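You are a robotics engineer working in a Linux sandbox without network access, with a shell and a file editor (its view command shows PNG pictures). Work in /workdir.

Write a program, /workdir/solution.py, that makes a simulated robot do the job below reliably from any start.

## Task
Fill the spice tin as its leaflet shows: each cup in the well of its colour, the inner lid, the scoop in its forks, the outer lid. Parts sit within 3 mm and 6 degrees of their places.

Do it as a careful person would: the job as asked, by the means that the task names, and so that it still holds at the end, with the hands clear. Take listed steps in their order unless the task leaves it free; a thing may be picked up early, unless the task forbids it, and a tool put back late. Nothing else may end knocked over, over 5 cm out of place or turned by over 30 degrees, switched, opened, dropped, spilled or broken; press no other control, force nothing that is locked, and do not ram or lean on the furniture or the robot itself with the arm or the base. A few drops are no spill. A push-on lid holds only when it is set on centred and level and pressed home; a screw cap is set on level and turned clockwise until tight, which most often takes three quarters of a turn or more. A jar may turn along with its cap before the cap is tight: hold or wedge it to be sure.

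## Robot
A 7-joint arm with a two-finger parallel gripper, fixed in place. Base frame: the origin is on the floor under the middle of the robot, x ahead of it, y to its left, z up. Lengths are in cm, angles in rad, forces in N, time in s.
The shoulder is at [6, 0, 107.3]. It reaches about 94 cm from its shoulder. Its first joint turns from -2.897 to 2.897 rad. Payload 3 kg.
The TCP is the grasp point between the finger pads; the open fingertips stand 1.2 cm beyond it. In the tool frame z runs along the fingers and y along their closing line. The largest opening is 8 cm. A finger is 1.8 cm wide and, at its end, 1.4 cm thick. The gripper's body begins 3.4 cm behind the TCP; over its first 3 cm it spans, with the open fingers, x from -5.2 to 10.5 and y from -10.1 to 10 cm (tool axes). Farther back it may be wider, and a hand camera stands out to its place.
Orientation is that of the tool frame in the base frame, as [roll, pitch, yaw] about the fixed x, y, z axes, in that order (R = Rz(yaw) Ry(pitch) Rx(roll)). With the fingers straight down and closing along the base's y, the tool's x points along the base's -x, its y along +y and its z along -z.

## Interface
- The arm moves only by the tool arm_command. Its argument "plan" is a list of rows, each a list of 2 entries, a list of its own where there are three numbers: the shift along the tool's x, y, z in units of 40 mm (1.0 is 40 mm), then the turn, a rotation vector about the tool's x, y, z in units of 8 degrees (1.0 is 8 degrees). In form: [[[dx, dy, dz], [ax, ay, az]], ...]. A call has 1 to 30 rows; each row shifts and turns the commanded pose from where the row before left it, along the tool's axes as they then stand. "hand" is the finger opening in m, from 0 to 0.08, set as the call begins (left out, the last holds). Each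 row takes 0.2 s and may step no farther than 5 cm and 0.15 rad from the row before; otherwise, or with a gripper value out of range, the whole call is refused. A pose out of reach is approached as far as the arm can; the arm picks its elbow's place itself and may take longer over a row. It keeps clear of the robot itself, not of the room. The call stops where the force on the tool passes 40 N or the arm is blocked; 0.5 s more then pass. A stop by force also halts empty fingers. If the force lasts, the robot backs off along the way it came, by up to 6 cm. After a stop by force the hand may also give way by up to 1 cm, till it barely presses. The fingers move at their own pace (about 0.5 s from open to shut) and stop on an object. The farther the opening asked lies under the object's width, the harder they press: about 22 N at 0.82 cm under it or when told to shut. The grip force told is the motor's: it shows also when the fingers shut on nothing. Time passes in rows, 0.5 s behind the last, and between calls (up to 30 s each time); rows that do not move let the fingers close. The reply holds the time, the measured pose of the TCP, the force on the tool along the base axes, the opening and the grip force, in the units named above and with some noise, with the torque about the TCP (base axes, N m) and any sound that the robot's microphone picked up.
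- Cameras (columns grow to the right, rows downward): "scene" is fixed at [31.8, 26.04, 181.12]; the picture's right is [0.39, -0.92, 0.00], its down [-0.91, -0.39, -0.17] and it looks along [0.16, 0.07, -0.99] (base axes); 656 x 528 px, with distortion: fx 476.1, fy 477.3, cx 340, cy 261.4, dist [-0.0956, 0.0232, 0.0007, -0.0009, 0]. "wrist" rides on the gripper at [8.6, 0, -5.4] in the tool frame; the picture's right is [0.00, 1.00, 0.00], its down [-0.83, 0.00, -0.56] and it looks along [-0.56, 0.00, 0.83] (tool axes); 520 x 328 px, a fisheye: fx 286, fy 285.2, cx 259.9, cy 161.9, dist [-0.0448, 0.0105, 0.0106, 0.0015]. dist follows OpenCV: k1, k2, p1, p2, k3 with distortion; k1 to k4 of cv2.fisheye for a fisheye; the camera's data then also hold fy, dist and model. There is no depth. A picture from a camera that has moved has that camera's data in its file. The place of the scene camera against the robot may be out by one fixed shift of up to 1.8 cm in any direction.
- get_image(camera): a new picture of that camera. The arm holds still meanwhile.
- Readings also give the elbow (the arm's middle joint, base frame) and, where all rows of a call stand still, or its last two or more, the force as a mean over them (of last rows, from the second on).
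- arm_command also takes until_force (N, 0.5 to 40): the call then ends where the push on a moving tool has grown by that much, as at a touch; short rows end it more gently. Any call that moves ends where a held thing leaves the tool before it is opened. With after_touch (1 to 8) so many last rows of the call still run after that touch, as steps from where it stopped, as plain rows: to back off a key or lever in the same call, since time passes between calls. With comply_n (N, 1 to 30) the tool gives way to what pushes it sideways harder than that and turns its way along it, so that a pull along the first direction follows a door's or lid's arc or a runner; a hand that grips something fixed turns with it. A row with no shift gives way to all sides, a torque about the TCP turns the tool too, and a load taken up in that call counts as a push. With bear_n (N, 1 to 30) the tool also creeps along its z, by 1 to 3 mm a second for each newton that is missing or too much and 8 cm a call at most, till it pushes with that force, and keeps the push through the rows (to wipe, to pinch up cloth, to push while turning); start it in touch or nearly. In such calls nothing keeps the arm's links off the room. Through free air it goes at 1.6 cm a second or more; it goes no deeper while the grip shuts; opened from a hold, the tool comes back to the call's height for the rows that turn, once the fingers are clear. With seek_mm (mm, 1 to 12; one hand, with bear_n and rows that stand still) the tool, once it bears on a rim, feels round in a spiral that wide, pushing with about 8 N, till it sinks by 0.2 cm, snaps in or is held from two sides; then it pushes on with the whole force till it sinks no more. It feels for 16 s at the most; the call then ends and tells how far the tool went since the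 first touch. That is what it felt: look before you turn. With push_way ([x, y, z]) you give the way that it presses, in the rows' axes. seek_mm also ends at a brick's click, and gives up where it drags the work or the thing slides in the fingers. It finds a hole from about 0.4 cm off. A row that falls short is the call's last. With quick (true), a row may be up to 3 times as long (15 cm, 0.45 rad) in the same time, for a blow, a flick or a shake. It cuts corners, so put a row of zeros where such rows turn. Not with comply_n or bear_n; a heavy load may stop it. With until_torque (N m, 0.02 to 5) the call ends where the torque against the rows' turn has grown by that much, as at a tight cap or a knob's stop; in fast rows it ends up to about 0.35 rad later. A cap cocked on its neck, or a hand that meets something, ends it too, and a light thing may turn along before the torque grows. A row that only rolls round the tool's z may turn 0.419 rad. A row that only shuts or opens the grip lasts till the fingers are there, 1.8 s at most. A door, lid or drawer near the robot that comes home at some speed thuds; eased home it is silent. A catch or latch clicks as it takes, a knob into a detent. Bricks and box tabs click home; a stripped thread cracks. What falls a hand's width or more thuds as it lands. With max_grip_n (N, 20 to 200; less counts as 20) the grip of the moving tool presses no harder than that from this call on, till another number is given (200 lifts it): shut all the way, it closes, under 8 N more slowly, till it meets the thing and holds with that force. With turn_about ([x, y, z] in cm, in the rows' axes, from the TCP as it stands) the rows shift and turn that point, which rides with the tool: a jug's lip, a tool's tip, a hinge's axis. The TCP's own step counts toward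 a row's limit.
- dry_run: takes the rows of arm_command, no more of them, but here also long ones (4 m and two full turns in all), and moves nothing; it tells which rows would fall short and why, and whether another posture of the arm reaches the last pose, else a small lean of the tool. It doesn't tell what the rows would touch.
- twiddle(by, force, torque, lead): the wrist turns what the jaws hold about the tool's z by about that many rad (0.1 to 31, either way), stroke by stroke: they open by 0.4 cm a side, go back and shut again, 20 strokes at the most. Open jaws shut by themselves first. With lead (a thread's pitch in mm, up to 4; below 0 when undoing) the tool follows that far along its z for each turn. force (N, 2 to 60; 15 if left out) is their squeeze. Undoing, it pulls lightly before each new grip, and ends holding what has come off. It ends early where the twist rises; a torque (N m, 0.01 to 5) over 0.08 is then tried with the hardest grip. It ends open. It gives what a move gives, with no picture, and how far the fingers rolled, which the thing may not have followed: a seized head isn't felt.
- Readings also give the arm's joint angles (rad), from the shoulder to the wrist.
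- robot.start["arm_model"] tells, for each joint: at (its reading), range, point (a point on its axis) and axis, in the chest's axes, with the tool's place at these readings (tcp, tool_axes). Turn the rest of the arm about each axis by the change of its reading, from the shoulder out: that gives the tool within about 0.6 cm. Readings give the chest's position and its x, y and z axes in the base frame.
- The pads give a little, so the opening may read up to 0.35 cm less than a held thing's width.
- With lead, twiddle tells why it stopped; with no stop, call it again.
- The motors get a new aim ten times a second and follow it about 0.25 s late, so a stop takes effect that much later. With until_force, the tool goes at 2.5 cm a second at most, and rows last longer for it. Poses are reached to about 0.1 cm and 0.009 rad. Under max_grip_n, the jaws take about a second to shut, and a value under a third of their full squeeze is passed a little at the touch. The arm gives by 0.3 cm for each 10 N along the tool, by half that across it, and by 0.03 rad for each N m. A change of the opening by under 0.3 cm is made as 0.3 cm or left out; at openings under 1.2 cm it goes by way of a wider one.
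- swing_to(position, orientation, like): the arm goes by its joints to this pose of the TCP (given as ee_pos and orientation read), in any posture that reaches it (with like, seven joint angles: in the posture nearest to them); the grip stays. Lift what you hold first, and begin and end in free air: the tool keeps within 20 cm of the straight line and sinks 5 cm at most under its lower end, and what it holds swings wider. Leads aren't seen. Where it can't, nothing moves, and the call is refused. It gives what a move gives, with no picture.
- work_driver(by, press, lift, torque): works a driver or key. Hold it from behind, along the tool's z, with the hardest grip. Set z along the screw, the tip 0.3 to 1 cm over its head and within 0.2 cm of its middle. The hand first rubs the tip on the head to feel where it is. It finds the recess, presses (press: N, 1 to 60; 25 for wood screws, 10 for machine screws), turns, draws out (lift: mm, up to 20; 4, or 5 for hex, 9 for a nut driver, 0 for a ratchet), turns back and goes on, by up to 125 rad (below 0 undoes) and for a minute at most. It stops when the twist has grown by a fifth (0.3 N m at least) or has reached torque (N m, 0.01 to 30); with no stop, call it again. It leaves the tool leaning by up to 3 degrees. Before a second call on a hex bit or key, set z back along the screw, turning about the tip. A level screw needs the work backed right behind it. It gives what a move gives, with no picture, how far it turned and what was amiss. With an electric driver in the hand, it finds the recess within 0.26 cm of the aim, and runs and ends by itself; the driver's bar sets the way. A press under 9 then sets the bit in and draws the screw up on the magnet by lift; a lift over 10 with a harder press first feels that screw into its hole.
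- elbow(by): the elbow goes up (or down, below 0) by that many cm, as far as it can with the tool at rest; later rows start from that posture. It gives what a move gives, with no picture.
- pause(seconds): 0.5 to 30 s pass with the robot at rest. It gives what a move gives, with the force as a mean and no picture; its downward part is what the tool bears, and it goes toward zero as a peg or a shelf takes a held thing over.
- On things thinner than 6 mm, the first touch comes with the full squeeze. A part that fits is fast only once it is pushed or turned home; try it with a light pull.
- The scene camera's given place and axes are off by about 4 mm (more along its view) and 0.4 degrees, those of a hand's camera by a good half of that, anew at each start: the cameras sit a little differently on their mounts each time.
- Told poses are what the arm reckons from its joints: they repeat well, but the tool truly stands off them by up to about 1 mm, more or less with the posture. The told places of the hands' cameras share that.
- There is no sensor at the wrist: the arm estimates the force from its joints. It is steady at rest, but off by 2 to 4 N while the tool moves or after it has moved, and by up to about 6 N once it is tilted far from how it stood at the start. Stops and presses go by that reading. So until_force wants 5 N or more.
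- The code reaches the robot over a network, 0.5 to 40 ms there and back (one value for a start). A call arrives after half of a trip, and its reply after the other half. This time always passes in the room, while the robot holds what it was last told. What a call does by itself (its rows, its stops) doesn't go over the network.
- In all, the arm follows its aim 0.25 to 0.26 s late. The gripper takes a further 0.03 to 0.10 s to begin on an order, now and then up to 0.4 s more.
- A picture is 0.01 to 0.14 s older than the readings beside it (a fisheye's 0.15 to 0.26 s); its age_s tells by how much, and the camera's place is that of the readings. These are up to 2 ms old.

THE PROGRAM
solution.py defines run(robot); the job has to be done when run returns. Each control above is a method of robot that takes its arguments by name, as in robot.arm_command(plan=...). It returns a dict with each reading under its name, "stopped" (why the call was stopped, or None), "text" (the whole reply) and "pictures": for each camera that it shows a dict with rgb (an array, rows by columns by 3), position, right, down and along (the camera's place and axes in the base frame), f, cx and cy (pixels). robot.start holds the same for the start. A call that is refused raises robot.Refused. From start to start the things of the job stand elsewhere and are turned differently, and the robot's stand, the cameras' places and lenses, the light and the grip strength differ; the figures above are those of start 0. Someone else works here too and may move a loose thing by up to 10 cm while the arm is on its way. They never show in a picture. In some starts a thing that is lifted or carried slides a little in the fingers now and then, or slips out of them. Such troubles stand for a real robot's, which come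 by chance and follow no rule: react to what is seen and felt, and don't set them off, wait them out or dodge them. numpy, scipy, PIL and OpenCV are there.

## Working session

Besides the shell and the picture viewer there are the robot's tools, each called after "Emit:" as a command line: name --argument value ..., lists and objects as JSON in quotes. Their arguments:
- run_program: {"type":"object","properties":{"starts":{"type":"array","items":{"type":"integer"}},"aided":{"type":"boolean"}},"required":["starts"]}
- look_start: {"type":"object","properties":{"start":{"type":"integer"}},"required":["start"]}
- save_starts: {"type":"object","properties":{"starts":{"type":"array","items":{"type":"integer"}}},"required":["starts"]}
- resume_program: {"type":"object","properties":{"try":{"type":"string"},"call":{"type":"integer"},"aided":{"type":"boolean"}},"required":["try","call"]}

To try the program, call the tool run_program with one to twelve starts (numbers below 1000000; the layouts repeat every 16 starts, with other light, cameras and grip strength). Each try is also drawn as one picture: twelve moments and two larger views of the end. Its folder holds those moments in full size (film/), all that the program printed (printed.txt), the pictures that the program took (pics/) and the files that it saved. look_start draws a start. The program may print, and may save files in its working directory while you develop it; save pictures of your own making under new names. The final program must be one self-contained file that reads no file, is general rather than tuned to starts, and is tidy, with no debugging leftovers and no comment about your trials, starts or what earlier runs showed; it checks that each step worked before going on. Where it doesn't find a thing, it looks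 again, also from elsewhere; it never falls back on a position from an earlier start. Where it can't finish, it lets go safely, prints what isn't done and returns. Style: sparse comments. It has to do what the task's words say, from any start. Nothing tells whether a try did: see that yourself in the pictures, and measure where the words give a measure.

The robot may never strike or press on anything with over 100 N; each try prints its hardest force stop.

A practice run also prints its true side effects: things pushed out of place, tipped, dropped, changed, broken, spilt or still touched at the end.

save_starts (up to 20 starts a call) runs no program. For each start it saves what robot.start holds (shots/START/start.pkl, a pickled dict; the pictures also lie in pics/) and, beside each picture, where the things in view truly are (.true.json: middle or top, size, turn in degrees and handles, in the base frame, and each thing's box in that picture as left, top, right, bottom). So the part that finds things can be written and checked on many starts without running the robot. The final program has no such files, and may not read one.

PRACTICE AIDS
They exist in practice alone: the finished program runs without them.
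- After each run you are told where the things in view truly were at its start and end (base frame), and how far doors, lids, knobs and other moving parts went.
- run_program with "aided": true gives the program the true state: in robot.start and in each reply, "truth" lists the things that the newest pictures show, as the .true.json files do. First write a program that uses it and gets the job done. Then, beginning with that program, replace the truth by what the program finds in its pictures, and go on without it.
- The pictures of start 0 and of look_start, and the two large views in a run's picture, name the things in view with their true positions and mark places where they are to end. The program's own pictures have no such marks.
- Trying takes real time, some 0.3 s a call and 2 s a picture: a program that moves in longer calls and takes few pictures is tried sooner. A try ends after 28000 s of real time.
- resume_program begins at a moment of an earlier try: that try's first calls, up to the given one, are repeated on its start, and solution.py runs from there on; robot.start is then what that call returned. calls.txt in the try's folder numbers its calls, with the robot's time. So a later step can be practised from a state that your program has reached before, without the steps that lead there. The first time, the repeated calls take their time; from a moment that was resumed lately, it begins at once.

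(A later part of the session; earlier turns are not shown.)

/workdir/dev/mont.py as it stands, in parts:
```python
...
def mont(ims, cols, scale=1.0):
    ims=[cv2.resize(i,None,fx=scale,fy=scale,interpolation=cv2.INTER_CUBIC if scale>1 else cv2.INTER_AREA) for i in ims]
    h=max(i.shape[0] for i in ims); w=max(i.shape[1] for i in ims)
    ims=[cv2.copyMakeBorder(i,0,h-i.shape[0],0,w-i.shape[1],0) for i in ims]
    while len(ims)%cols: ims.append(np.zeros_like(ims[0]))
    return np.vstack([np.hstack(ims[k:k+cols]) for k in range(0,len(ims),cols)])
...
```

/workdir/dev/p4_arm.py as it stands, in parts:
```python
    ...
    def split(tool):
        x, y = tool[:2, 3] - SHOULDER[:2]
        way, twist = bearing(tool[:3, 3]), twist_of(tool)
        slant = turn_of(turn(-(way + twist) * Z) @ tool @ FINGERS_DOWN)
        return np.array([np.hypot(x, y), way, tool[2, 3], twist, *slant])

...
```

View /tmp/a.png

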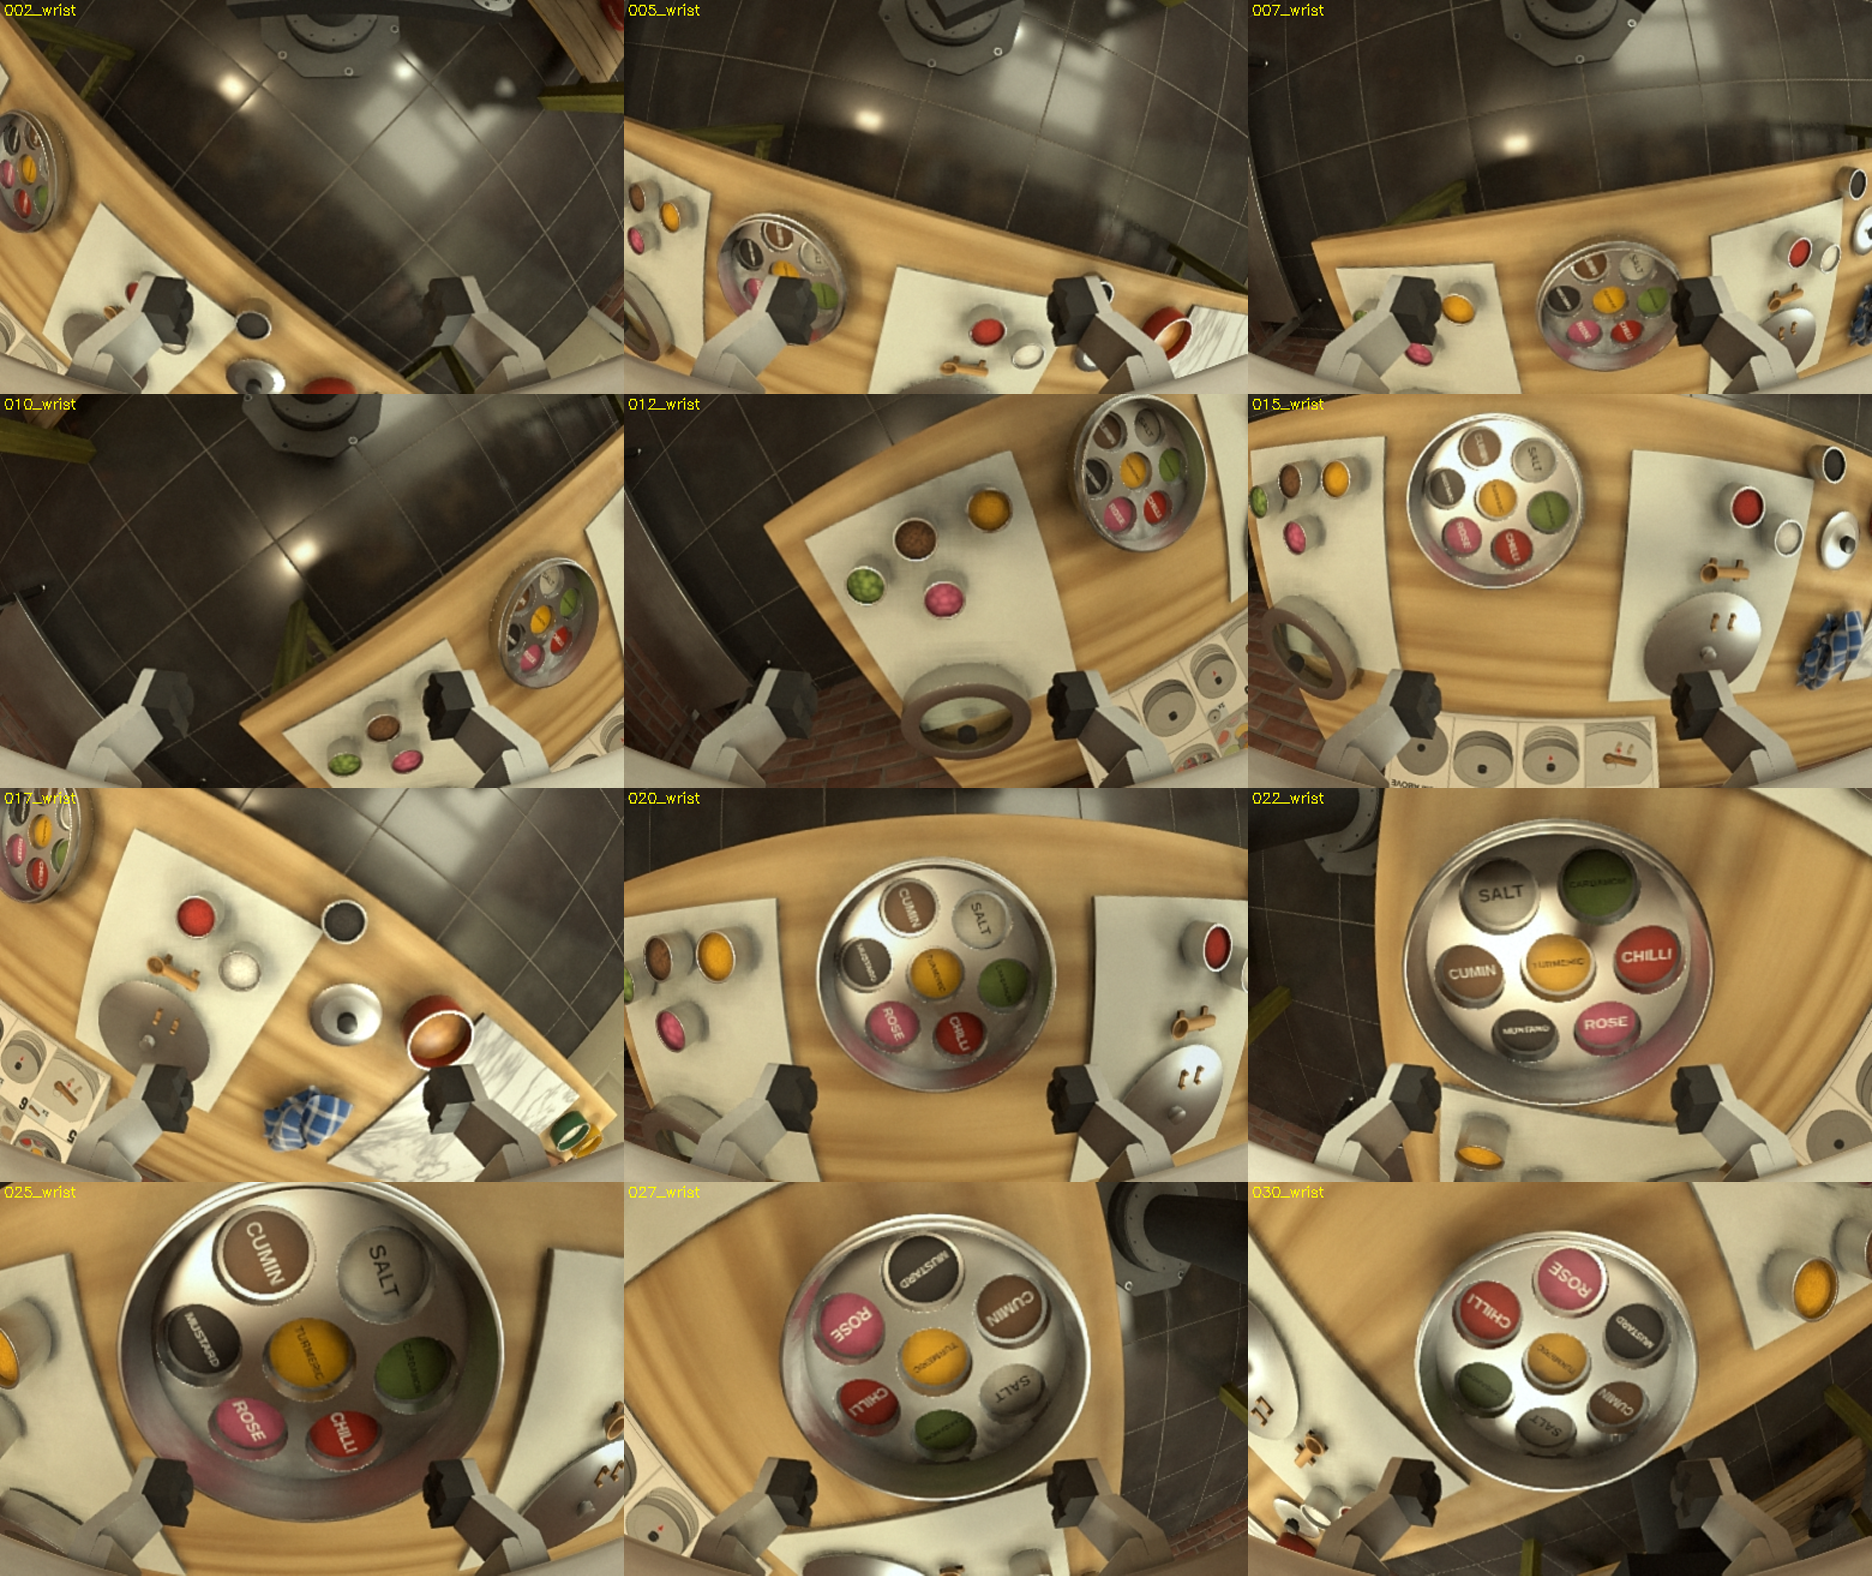

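```bash
cd /workdir/dev && ls -la && cat p0_head.py p1_view.py p4_arm.py
```

```text
total 68
drwxr-xr-x 2 agent agent 4096 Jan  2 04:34 .
drwxr-xr-x 7 agent agent 4096 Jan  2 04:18 ..
-rw-r--r-- 1 agent agent 1708 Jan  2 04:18 base.py
-rw-r--r-- 1 agent agent 1516 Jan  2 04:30 collect.py
-rw-r--r-- 1 agent agent  915 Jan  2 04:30 dbg_rec.py
-rw-r--r-- 1 agent agent 1250 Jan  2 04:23 m1.py
-rw-r--r-- 1 agent agent 2227 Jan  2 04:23 m2.py
-rw-r--r-- 1 agent agent 2038 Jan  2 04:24 m3.py
-rw-r--r-- 1 agent agent 1596 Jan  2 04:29 m4.py
-rw-r--r-- 1 agent agent  740 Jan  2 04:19 mont.py
-rw-r--r-- 1 agent agent  511 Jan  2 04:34 moved.py
-rw-r--r-- 1 agent agent 1555 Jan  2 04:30 p0_head.py
-rw-r--r-- 1 agent agent 1624 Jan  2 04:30 p1_view.py
-rw-r--r-- 1 agent agent 4947 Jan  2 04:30 p4_arm.py
-rw-r--r-- 1 agent agent 4885 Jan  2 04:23 vis.py
"""Fills the spice tin: middle cup, six ring cups, inner lid, scoop, outer lid.

Lengths are in cm and angles in rad; a pose is a 4 x 4 matrix. Parts are found in the hand
camera's pictures by fitting the edges of their known shapes.
"""
from collections import namedtuple
from itertools import product

import cv2
import numpy as np
from scipy.optimize import linear_sum_assignment
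from scipy.spatial.transform import Rotation

DEG = np.pi / 180
X, Y, Z = np.eye(3)


class Trouble(Exception):
    """A step that did not work out."""


# ---------------------------------------------------------------- geometry

def shift(x=0.0, y=0.0, z=0.0):
    pose = np.eye(4)
    pose[:3, 3] = x, y, z
    return pose


def turn(vector):
    pose = np.eye(4)
    pose[:3, :3] = Rotation.from_rotvec(vector).as_matrix()
    return pose


def inverse(pose):
    return np.linalg.inv(pose)


def apply(pose, points):
    return np.asarray(points) @ pose[:3, :3].T + pose[:3, 3]


def turn_of(pose):
    return Rotation.from_matrix(pose[:3, :3]).as_rotvec()


def between(start, end, share):
    pose = start @ turn(share * turn_of(inverse(start) @ end))
    pose[:3, 3] = start[:3, 3] + share * (end[:3, 3] - start[:3, 3])
    return pose


def wrap(angle, middle=0.0):
    return (angle - middle + np.pi) % (2 * np.pi) - np.pi + middle


def yaw_of(pose):
    return np.arctan2(pose[1, 0] - pose[0, 1], pose[0, 0] + pose[1, 1])


def tilt_of(pose):
    return np.arccos(np.clip(pose[2, 2], -1, 1))


def apart(a, b):
    return np.linalg.norm(a[:2, 3] - b[:2, 3])


# ---------------------------------------------------------------- camera

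class View:
    """One picture of the hand camera. mount is the camera's error of place and turn, shared by all views."""

    def __init__(self, picture, mount, blockers=()):
        self.image = cv2.GaussianBlur(np.asarray(picture["rgb"], np.float32), (0, 0), 0.7)
        axes = np.column_stack([picture["right"], picture["down"], picture["along"]])
        self.told = shift(*picture["position"]) @ turn(Rotation.from_matrix(axes).as_rotvec())
        self.focal = np.array([picture["f"], picture["fy"]])
        self.middle = np.array([picture["cx"], picture["cy"]])
        self.lens = [*picture["dist"][::-1], 1.0]
        self.mount = mount
        self.blockers = list(blockers)

    @property
    def pose(self):
        return self.told @ shift(*self.mount[:3]) @ turn(self.mount[3:])

    def project(self, points):
        local = apply(inverse(self.pose), points)
        off = np.hypot(local[..., 0], local[..., 1]) + 1e-9
        angle = np.arctan2(off, local[..., 2])
        scale = angle * np.polyval(self.lens, angle ** 2) / off
        return local[..., :2] * scale[..., None] * self.focal + self.middle

    def colours(self, pixels):
        pixels = pixels.astype(np.float32)
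        return cv2.remap(self.image, pixels[..., 0], pixels[..., 1], cv2.INTER_LINEAR, borderMode=cv2.BORDER_REPLICATE)

    def sees(self, points):
        pixels = self.project(points)
        seen = ((pixels > 3) & (pixels < np.array(self.image.shape[1::-1]) - 4)).all(-1)
        return seen & ~hidden(points, self.pose[:3, 3], self.blockers)


# ---------------------------------------------------------------- arm

SHOULDER = np.array([6.0, 0.0, 107.3])
WRIST_BACK, WRIST_SIDE = 20.7, 8.8
STRETCH = (23.5, 70.6)
TWIST = (-95 * DEG, 190 * DEG)
FINGERS_DOWN = turn(np.pi * Y)
CAMERA_PLACE, CAMERA_PITCH = np.array([8.6, 0.0, -5.4]), 34 * DEG


def tool_pose(point, heading, lean=0.0):
    """The camera looks toward heading; a positive lean points the fingers that way too."""
    return shift(*point) @ turn(heading * Z) @ turn(-lean * Y) @ FINGERS_DOWN


def bearing(point):
    return np.arctan2(point[1] - SHOULDER[1], point[0] - SHOULDER[0])


def twist_of(tool):
    """The hand's heading against the way from the shoulder to it."""
    return wrap(yaw_of(tool @ FINGERS_DOWN) - bearing(tool[:3, 3]), np.mean(TWIST))


def stretch_of(tool):
    x, y, z = apply(inverse(tool), SHOULDER)
    return np.hypot(np.hypot(x, y) - WRIST_SIDE, z + WRIST_BACK)


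def reachable(tool):
    return STRETCH[0] <= stretch_of(tool) <= STRETCH[1] and TWIST[0] <= twist_of(tool) <= TWIST[1]


def view_pose(target, twist, pitch, distance):
    """A reachable pose whose camera aims at target, as near as may be to this pitch from the vertical."""
    heading = bearing(target) + twist
    for angle in sorted(np.arange(0, 62, 2) * DEG, key=lambda a: abs(a - pitch)):
        eye = target - distance * apply(turn(heading * Z), [np.sin(angle), 0, -np.cos(angle)])
        tool = tool_pose(eye, heading, angle - CAMERA_PITCH) @ shift(*-CAMERA_PLACE)
        if reachable(tool):
            return tool
    return None


def arc(start, end):
    """The way from start to end round the shoulder, with the wrist turning within its range."""
    def split(tool):
        x, y = tool[:2, 3] - SHOULDER[:2]
        way, twist = bearing(tool[:3, 3]), twist_of(tool)
        slant = turn_of(turn(-(way + twist) * Z) @ tool @ FINGERS_DOWN)
        return np.array([np.hypot(x, y), way, tool[2, 3], twist, *slant])

    first, last = split(start), split(end)

    def at(share):
        radius, way, height, twist, *slant = first + share * (last - first)
        return (shift(*SHOULDER[:2], height) @ turn(way * Z) @ shift(radius) @ turn(twist * Z)
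                @ turn(slant) @ FINGERS_DOWN)
    return at


def row(start, end):
    step = inverse(start) @ end
    return [(step[:3, 3] / 4).tolist(), (turn_of(step) / (8 * DEG)).tolist()]


class Arm:
    """Keeps track of the measured pose and of the commanded one (aim), from which the rows count."""

    def __init__(self, robot):
        self.robot = robot
        self.note(robot.start)
        self.aim = self.pose

    def note(self, reply):
        self.pose = shift(*reply["ee_pos"]) @ turn(Rotation.from_euler("xyz", reply["orientation"]).as_rotvec())
        self.gap = reply["finger_gap"]
        self.stopped = reply["stopped"]

    def miss(self, tool):
        return np.linalg.norm(self.pose[:3, 3] - tool[:3, 3])

    def follow(self, path, **options):
        """Runs through the poses; false if the robot stopped on the way."""
        for first in range(0, len(path), 30):
            part = path[first:first + 30]
            self.note(self.robot.arm_command(plan=[row(a, b) for a, b in zip([self.aim] + part, part)], **options))
            if self.stopped:
                self.aim = self.pose
                return False
            self.aim = part[-1]
        astray = self.miss(self.aim) > 0.4 or np.linalg.norm(turn_of(inverse(self.aim) @ self.pose)) > 1.5 * DEG
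        self.aim = self.pose if astray else between(self.aim, self.pose, 0.3)
        return True

    def move(self, tool, pace=3.5):
        """A smooth move through free air."""
        way = arc(self.aim, tool)
        probe = [way(share) for share in np.linspace(0, 1, 11)]
        steps = [inverse(a) @ b for a, b in zip(probe, probe[1:])]
        length = 10 * max(max(np.linalg.norm(s[:3, 3]) / pace, np.linalg.norm(turn_of(s)) / 0.14) for s in steps)
        count = int(1.5 * length) + 1
        path = [way(3 * s * s - 2 * s ** 3) for s in np.arange(1, count + 1) / count]
        if not self.follow(path + [tool] * 3):
            raise Trouble(f"a move was stopped ({self.stopped})")
        if self.miss(tool) > 0.6:
            raise Trouble("a move fell short")

    def settle(self, tool):
        """Moves there and works off the joints' stiction."""
        for _ in range(4):
            self.move(tool)
            if self.miss(tool) < 0.05:
                break
            self.aim = between(self.aim, self.pose, 0.5)

    def feel(self, tool, force=6.0, pace=0.4):
        """A straight, slow move that ends at a touch; true if there was one."""
        count = int(np.linalg.norm(tool[:3, 3] - self.aim[:3, 3]) / pace) + 1
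        return not self.follow([between(self.aim, tool, (i + 1) / count) for i in range(count)], until_force=force)

    def fingers(self, gap):
        self.follow([self.aim] * 3, hand=float(np.clip(gap, 0, 8)) / 100)
```

```bash
cd /workdir/dev && cat collect.py dbg_rec.py vis.py mont.py; ls ../runs
```

```text
def run(robot):
    arm = Arm(robot)
    scene = robot.start["pictures"]["scene"]
    aimed = scene["position"] + scene["along"] * (76 - scene["position"][2]) / scene["along"][2]
    def shot(tag):
        robot.get_image(camera="wrist")["tag"] = tag
    for way, radius, height, pitch in [(40, 36, 112, 12), (13, 36, 112, 12), (-13, 36, 112, 12), (-40, 36, 112, 12), (-30, 52, 110, 25), (0, 52, 110, 25), (30, 52, 110, 25)]:
        h = bearing(aimed) + way * DEG
        eye = [SHOULDER[0] + radius * np.cos(h), radius * np.sin(h), height]
        arm.move(tool_pose(eye, h, pitch * DEG - CAMERA_PITCH) @ shift(*-CAMERA_PLACE))
        shot("survey")
    def go(tag, target, twist, pitch, dist):
        tool = view_pose(np.array(target), twist * DEG, pitch * DEG, dist)
        if tool is None:
            print("no view", tag, twist); return
        try:
            arm.move(tool)
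        except Trouble as e:
            print(tag, twist, e, stretch_of(tool), robot.log[-1][2]["text"])
        shot(tag)
    for tw, pi, d in [(0, 15, 26), (-75, 28, 20), (0, 30, 16), (75, 28, 20), (150, 28, 22)]:
        go("round spice tin", robot.truth["round spice tin"]["centre"], tw, pi, d)
    names = [n for n in robot.truth if n.endswith(" cup") or n in ("inner lid", "outer lid", "wooden spice scoop")]
    names.sort(key=lambda n: bearing(robot.truth[n]["centre"]))
    for n in names:
        for tw in (-35, 35):
            go(n, np.array(robot.truth[n]["centre"]) + [0, 0, 1], tw, 28, 24 if "lid" in n else 19)


# ---------------------------------------------------------------- development recorder
import pickle as _pickle, time as _time


class _Rec:
    def __init__(self, robot):
        self._r = robot
        self.start = robot.start
        self.Refused = robot.Refused
        self.log = [("start", {}, robot.start)]
        self.truth = {t["name"]: t for t in robot.start.get("truth", [])}

    def __getattr__(self, name):
        f = getattr(self._r, name)
        def call(**kw):
            r = f(**kw)
            self.log.append((name, kw, r))
            for t in r.get("truth", []):
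                self.truth[t["name"]] = t
            return r
        return call

    def save(self):
        _pickle.dump(self.log, open("log.pkl", "wb"))


_run = run


def run(robot):
    rec = _Rec(robot)
    try:
        _run(rec)
    finally:
        rec.save()
        print("cpu", round(_time.process_time(), 1))
import pickle, json, glob
import numpy as np, cv2
from scipy.spatial.transform import Rotation as Rot
np.set_printoptions(precision=3, suppress=True, linewidth=200)

class View:
    def __init__(s, pic):
        s.rgb = np.asarray(pic["rgb"]); s.pic = pic
        s.pos = np.array(pic["position"], float)
        s.axes = Rot.from_matrix(np.array([pic["right"], pic["down"], pic["along"]]).T).as_matrix()
        s.f = np.array([pic["f"], pic.get("fy", pic["f"])]); s.c = np.array([pic["cx"], pic["cy"]])
        s.k = np.array(pic["dist"]); s.fish = pic["model"] == "fisheye"
        s.img = cv2.GaussianBlur(s.rgb.astype(np.float32), (0, 0), 0.6)
    def frame(s, m):
        return s.pos + s.axes @ m[:3], s.axes @ Rot.from_rotvec(m[3:]).as_matrix()
    def project(s, P, m=np.zeros(6)):
        p, A = s.frame(m)
        q = (P - p) @ A
        r = np.hypot(q[..., 0], q[..., 1]) + 1e-9
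        t = np.arctan2(r, q[..., 2]); t2 = t * t
        td = t * (1 + t2 * (s.k[0] + t2 * (s.k[1] + t2 * (s.k[2] + t2 * s.k[3]))))
        return q[..., :2] * (td / r)[..., None] * s.f + s.c
    def rays(s, uv, m=np.zeros(6)):
        d = (np.asarray(uv, float) - s.c) / s.f
        td = np.linalg.norm(d, axis=-1) + 1e-12; t = td.copy()
        for _ in range(8):
            t2 = t * t
            t = td / (1 + t2 * (s.k[0] + t2 * (s.k[1] + t2 * (s.k[2] + t2 * s.k[3]))))
        q = np.concatenate([d * (np.sin(t) / td)[..., None], np.cos(t)[..., None]], -1)
        return q @ s.frame(m)[1].T
    def sample(s, uv):
        uv = uv.astype(np.float32)
        return cv2.remap(s.img, uv[..., 0], uv[..., 1], cv2.INTER_LINEAR, borderMode=cv2.BORDER_REPLICATE)

def load(run):
    return [View(r["pictures"]["wrist"]) for r in pickle.load(open(f"/workdir/runs/{run}/shots.pkl", "rb")) if "wrist" in r["pictures"]]

def circle(c, r, n=48, R=np.eye(3)):
    a = np.arange(n) * 2 * np.pi / n
    u = np.stack([np.cos(a), np.sin(a), 0 * a], 1)
    t = np.stack([-np.sin(a), np.cos(a), 0 * a], 1)
    return np.asarray(c) + r * u @ R.T, t @ R.T

def segment(a, b, n=6):
    a, b = np.array(a, float), np.array(b, float)
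    f = (np.arange(n) + 1) / (n + 1)
    return a + f[:, None] * (b - a), np.tile((b - a) / np.linalg.norm(b - a), (n, 1))

def fit(views, model, x0, sig, reaches=(8, 5, 3, 2, 2, 1.5), verbose=False):
    """x[:6] is the mount. model(x, view) -> P, T, visible"""
    x0 = np.array(x0, float); x = x0.copy(); sig = np.array(sig, float)
    for reach in reaches:
        obs = []
        for v in views:
            P, T, vis = model(x, v)
            uv = v.project(P, x[:6]); t = v.project(P + 0.01 * T, x[:6]) - uv
            t /= np.linalg.norm(t, axis=1, keepdims=True) + 1e-12
            n = np.stack([-t[:, 1], t[:, 0]], 1)
            s = np.arange(-reach - 1, reach + 1.01, 0.25)
            prof = v.sample(uv[:, None] + n[:, None] * s[None, :, None])
            g = np.linalg.norm(prof[:, 4:] - prof[:, :-4], axis=2); sg = s[2:-2]
            peak = np.zeros_like(g, bool); peak[:, 1:-1] = (g[:, 1:-1] >= g[:, :-2]) & (g[:, 1:-1] > g[:, 2:])
            sc = g * peak * np.exp(-0.5 * (sg / reach) ** 2)
            k = np.clip(sc.argmax(1), 1, len(sg) - 2); i = np.arange(len(k))
            a, b, c = g[i, k - 1], g[i, k], g[i, k + 1]
            off = sg[k] + 0.25 * np.clip(0.5 * (a - c) / (a - 2 * b + c - 1e-9), -1, 1)
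            h, w = v.rgb.shape[:2]
            ok = vis & (sc.max(1) > 4) & (uv[:, 0] > 3) & (uv[:, 0] < w - 4) & (uv[:, 1] > 3) & (uv[:, 1] < h - 4)
            ok &= ~((uv[:, 1] > 225) & (np.abs(uv[:, 0] - 260) > 92))
            obs.append((ok, uv + n * off[:, None], n, np.sqrt(np.minimum(b / 15, 1))))
        def res(x):
            return np.concatenate([(((v.project(model(x, v)[0], x[:6]) - q) * n).sum(1))[ok] for v, (ok, q, n, w) in zip(views, obs)])
        w0 = np.concatenate([w[ok] for ok, q, n, w in obs])
        r = res(x)
        J = np.stack([(res(x + 1e-4 * e) - r) / 1e-4 for e in np.eye(len(x))], 1)
        d = np.zeros(len(x))
        for it in range(8):
            w = w0 ** 2 / (1 + ((r + J @ d) / (0.3 * reach)) ** 2)
            H = J.T @ (J * w[:, None]) + np.diag(1 / sig ** 2)
            d = -np.linalg.solve(H, J.T @ (w * r) + (x - x0) / sig ** 2)
        x = x + d
        if verbose: print(reach, len(r), np.median(np.abs(r + J @ d)).round(3), x)
    return x, np.median(np.abs(r + J @ d))

def draw(v, P, m, scale=3, box=None, vis=None, col=(0, 255, 255)):
    im = cv2.resize(v.rgb[..., ::-1], None, fx=scale, fy=scale, interpolation=cv2.INTER_CUBIC)
    uv = (v.project(P, m) + 0.5) * scale - 0.5
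    if vis is not None: uv = uv[vis]
    for u in uv: cv2.circle(im, tuple(np.round(u * 16).astype(int)), 16, col, -1, cv2.LINE_AA, 4)
    if box == "auto":
        lo = np.maximum(uv.min(0) - 25, 0).astype(int); hi = (uv.max(0) + 25).astype(int)
        im = im[lo[1]:hi[1], lo[0]:hi[0]]
    return im
import sys, cv2, numpy as np
def mont(ims, cols, scale=1.0):
    ims=[cv2.resize(i,None,fx=scale,fy=scale,interpolation=cv2.INTER_CUBIC if scale>1 else cv2.INTER_AREA) for i in ims]
    h=max(i.shape[0] for i in ims); w=max(i.shape[1] for i in ims)
    ims=[cv2.copyMakeBorder(i,0,h-i.shape[0],0,w-i.shape[1],0) for i in ims]
    while len(ims)%cols: ims.append(np.zeros_like(ims[0]))
    return np.vstack([np.hstack(ims[k:k+cols]) for k in range(0,len(ims),cols)])
if __name__=='__main__':
    out,cols,scale=sys.argv[1],int(sys.argv[2]),float(sys.argv[3])
    ims=[]
    for f in sys.argv[4:]:
        i=cv2.imread(f); cv2.putText(i,f.split('/')[-1][:-4],(3,12),0,0.4,(0,255,255)); ims.append(i)
    cv2.imwrite(out,mont(ims,cols,scale))
002_start4
003_start0
004_start14
005_start14
006_start10
006_start15
006_start4
006_start6
007_start16
007_start17
007_start18
007_start19
007_start21
007_start23
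007_start24
007_start25
007_start27
007_start28
007_start29
007_start30
```

```bash
cd /workdir/dev && cat > data.py <<'E'
import pickle, glob, numpy as np, cv2
np.set_printoptions(precision=2, suppress=True, linewidth=200)
RUNS = sorted(glob.glob("/workdir/runs/00[67]_start*"), key=lambda r: int(r.split("start")[1]) % 16)
def load(run):
    log = pickle.load(open(run + "/log.pkl", "rb"))
    out = []; last = log[0][2]
    for name, kw, r in log:
        if name == "get_image":
            out.append(dict(tag=r.get("tag"), pic=r["pictures"]["wrist"], truth={t["name"]: t for t in r.get("truth", [])}, arm=last))
        elif "ee_pos" in r: last = r
    return log[0][2], out
E
cat > s1.py <<'E'
from data import *
from mont import mont
st, sh = load(RUNS[0])
print(RUNS[0], [s["tag"] for s in sh])
print(sh[8]["truth"])
ims=[s["pic"]["rgb"][...,::-1] for s in sh]
cv2.imwrite("/tmp/a.png", mont(ims[4:16],3,1.0))
cv2.imwrite("/tmp/b.png", mont(ims[16:],4,0.9))
E
python s1.py
```

```text
/workdir/runs/007_start16 ['survey', 'survey', 'survey', 'survey', 'survey', 'survey', 'survey', 'round spice tin', 'round spice tin', 'round spice tin', 'round spice tin', 'round spice tin', 'cardamom cup', 'cardamom cup', 'cumin cup', 'cumin cup', 'rose petal cup', 'rose petal cup', 'turmeric cup', 'turmeric cup', 'outer lid', 'outer lid', 'chilli cup', 'chilli cup', 'wooden spice scoop', 'wooden spice scoop', 'inner lid', 'inner lid', 'mustard seed cup', 'mustard seed cup', 'salt cup', 'salt cup']
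{'round spice tin': {'name': 'round spice tin', 'centre': [53.0, 28.9, 76.4], 'size': [18.4, 18.4, 4.8], 'yaw': 51.0, 'tilt': 0, 'foot_top_z': [74.0, 78.8]}, 'turmeric cup': {'name': 'turmeric cup', 'centre': [55.9, 7.4, 76.6], 'size': [4.6, 4.6, 3.6], 'yaw': 87.0, 'tilt': 0, 'foot_top_z': [74.8, 78.4]}, 'chilli cup': {'name': 'chilli cup', 'centre': [43.2, 41.5, 76.6], 'size': [4.6, 4.6, 3.6], 'yaw': -26.0, 'tilt': 0, 'foot_top_z': [74.8, 78.4]}, 'cardamom cup': {'name': 'cardamom cup', 'centre': [71.1, -7.4, 76.6], 'size': [4.6, 4.6, 3.6], 'yaw': -116.0, 'tilt': 0, 'foot_top_z': [74.8, 78.4]}, 'salt cup': {'name': 'salt cup', 'centre': [24.8, 52.4, 76.6], 'size': [4.6, 4.6, 3.6], 'yaw': -107.0, 'tilt': 0, 'foot_top_z': [74.8, 78.4]}, 'cumin cup': {'name': 'cumin cup', 'centre': [59.6, 0.2, 76.3], 'size': [4.6, 4.6, 3.6], 'yaw': 156.0, 'tilt': 17, 'foot_top_z': [73.7, 78.9]}, 'mustard seed cup': {'name': 'mustard seed cup', 'centre': [27.9, 42.5, 76.6], 'size': [4.6, 4.6, 3.6], 'yaw': -57.0, 'tilt': 0, 'foot_top_z': [74.8, 78.4]}, 'rose petal cup': {'name': 'rose petal cup', 'centre': [70.9, 7.3, 76.6], 'size': [4.6, 4.6, 3.6], 'yaw': -45.0, 'tilt': 0, 'foot_top_z': [74.8, 78.4]}, 'inner lid': {'name': 'inner lid', 'centre': [42.9, 67.6, 75.9], 'size': [17.5, 17.5, 2.4], 'yaw': 25.0, 'tilt': 5, 'foot_top_z': [73.7, 78.1]}, 'wooden spice scoop': {'name': 'wooden spice scoop', 'centre': [34.3, 49.5, 75.9], 'size': [7.0, 2.4, 1.1], 'yaw': -44.0, 'tilt': 0, 'foot_top_z': [75.4, 76.5]}, 'outer lid': {'name': 'outer lid', 'centre': [79.8, 16.2, 77.7], 'size': [18.4, 18.4, 5.8], 'yaw': -45.0, 'tilt': 0, 'foot_top_z': [74.8, 80.6]}, 'spice board': {'name': 'spice board', 'centre': [74.6, 11.0, 74.4], 'size': [25.0, 34.0, 0.8], 'yaw': -45.0, 'tilt': 0, 'foot_top_z': [74.0, 74.8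]}, 'spice tin leaflet': {'name': 'spice tin leaflet', 'centre': [80.5, 54.4, 87.3], 'size': [42.0, 19.3, 26.5], 'yaw': -39.0, 'tilt': 0, 'foot_top_z': [74.0, 100.5]}}
```

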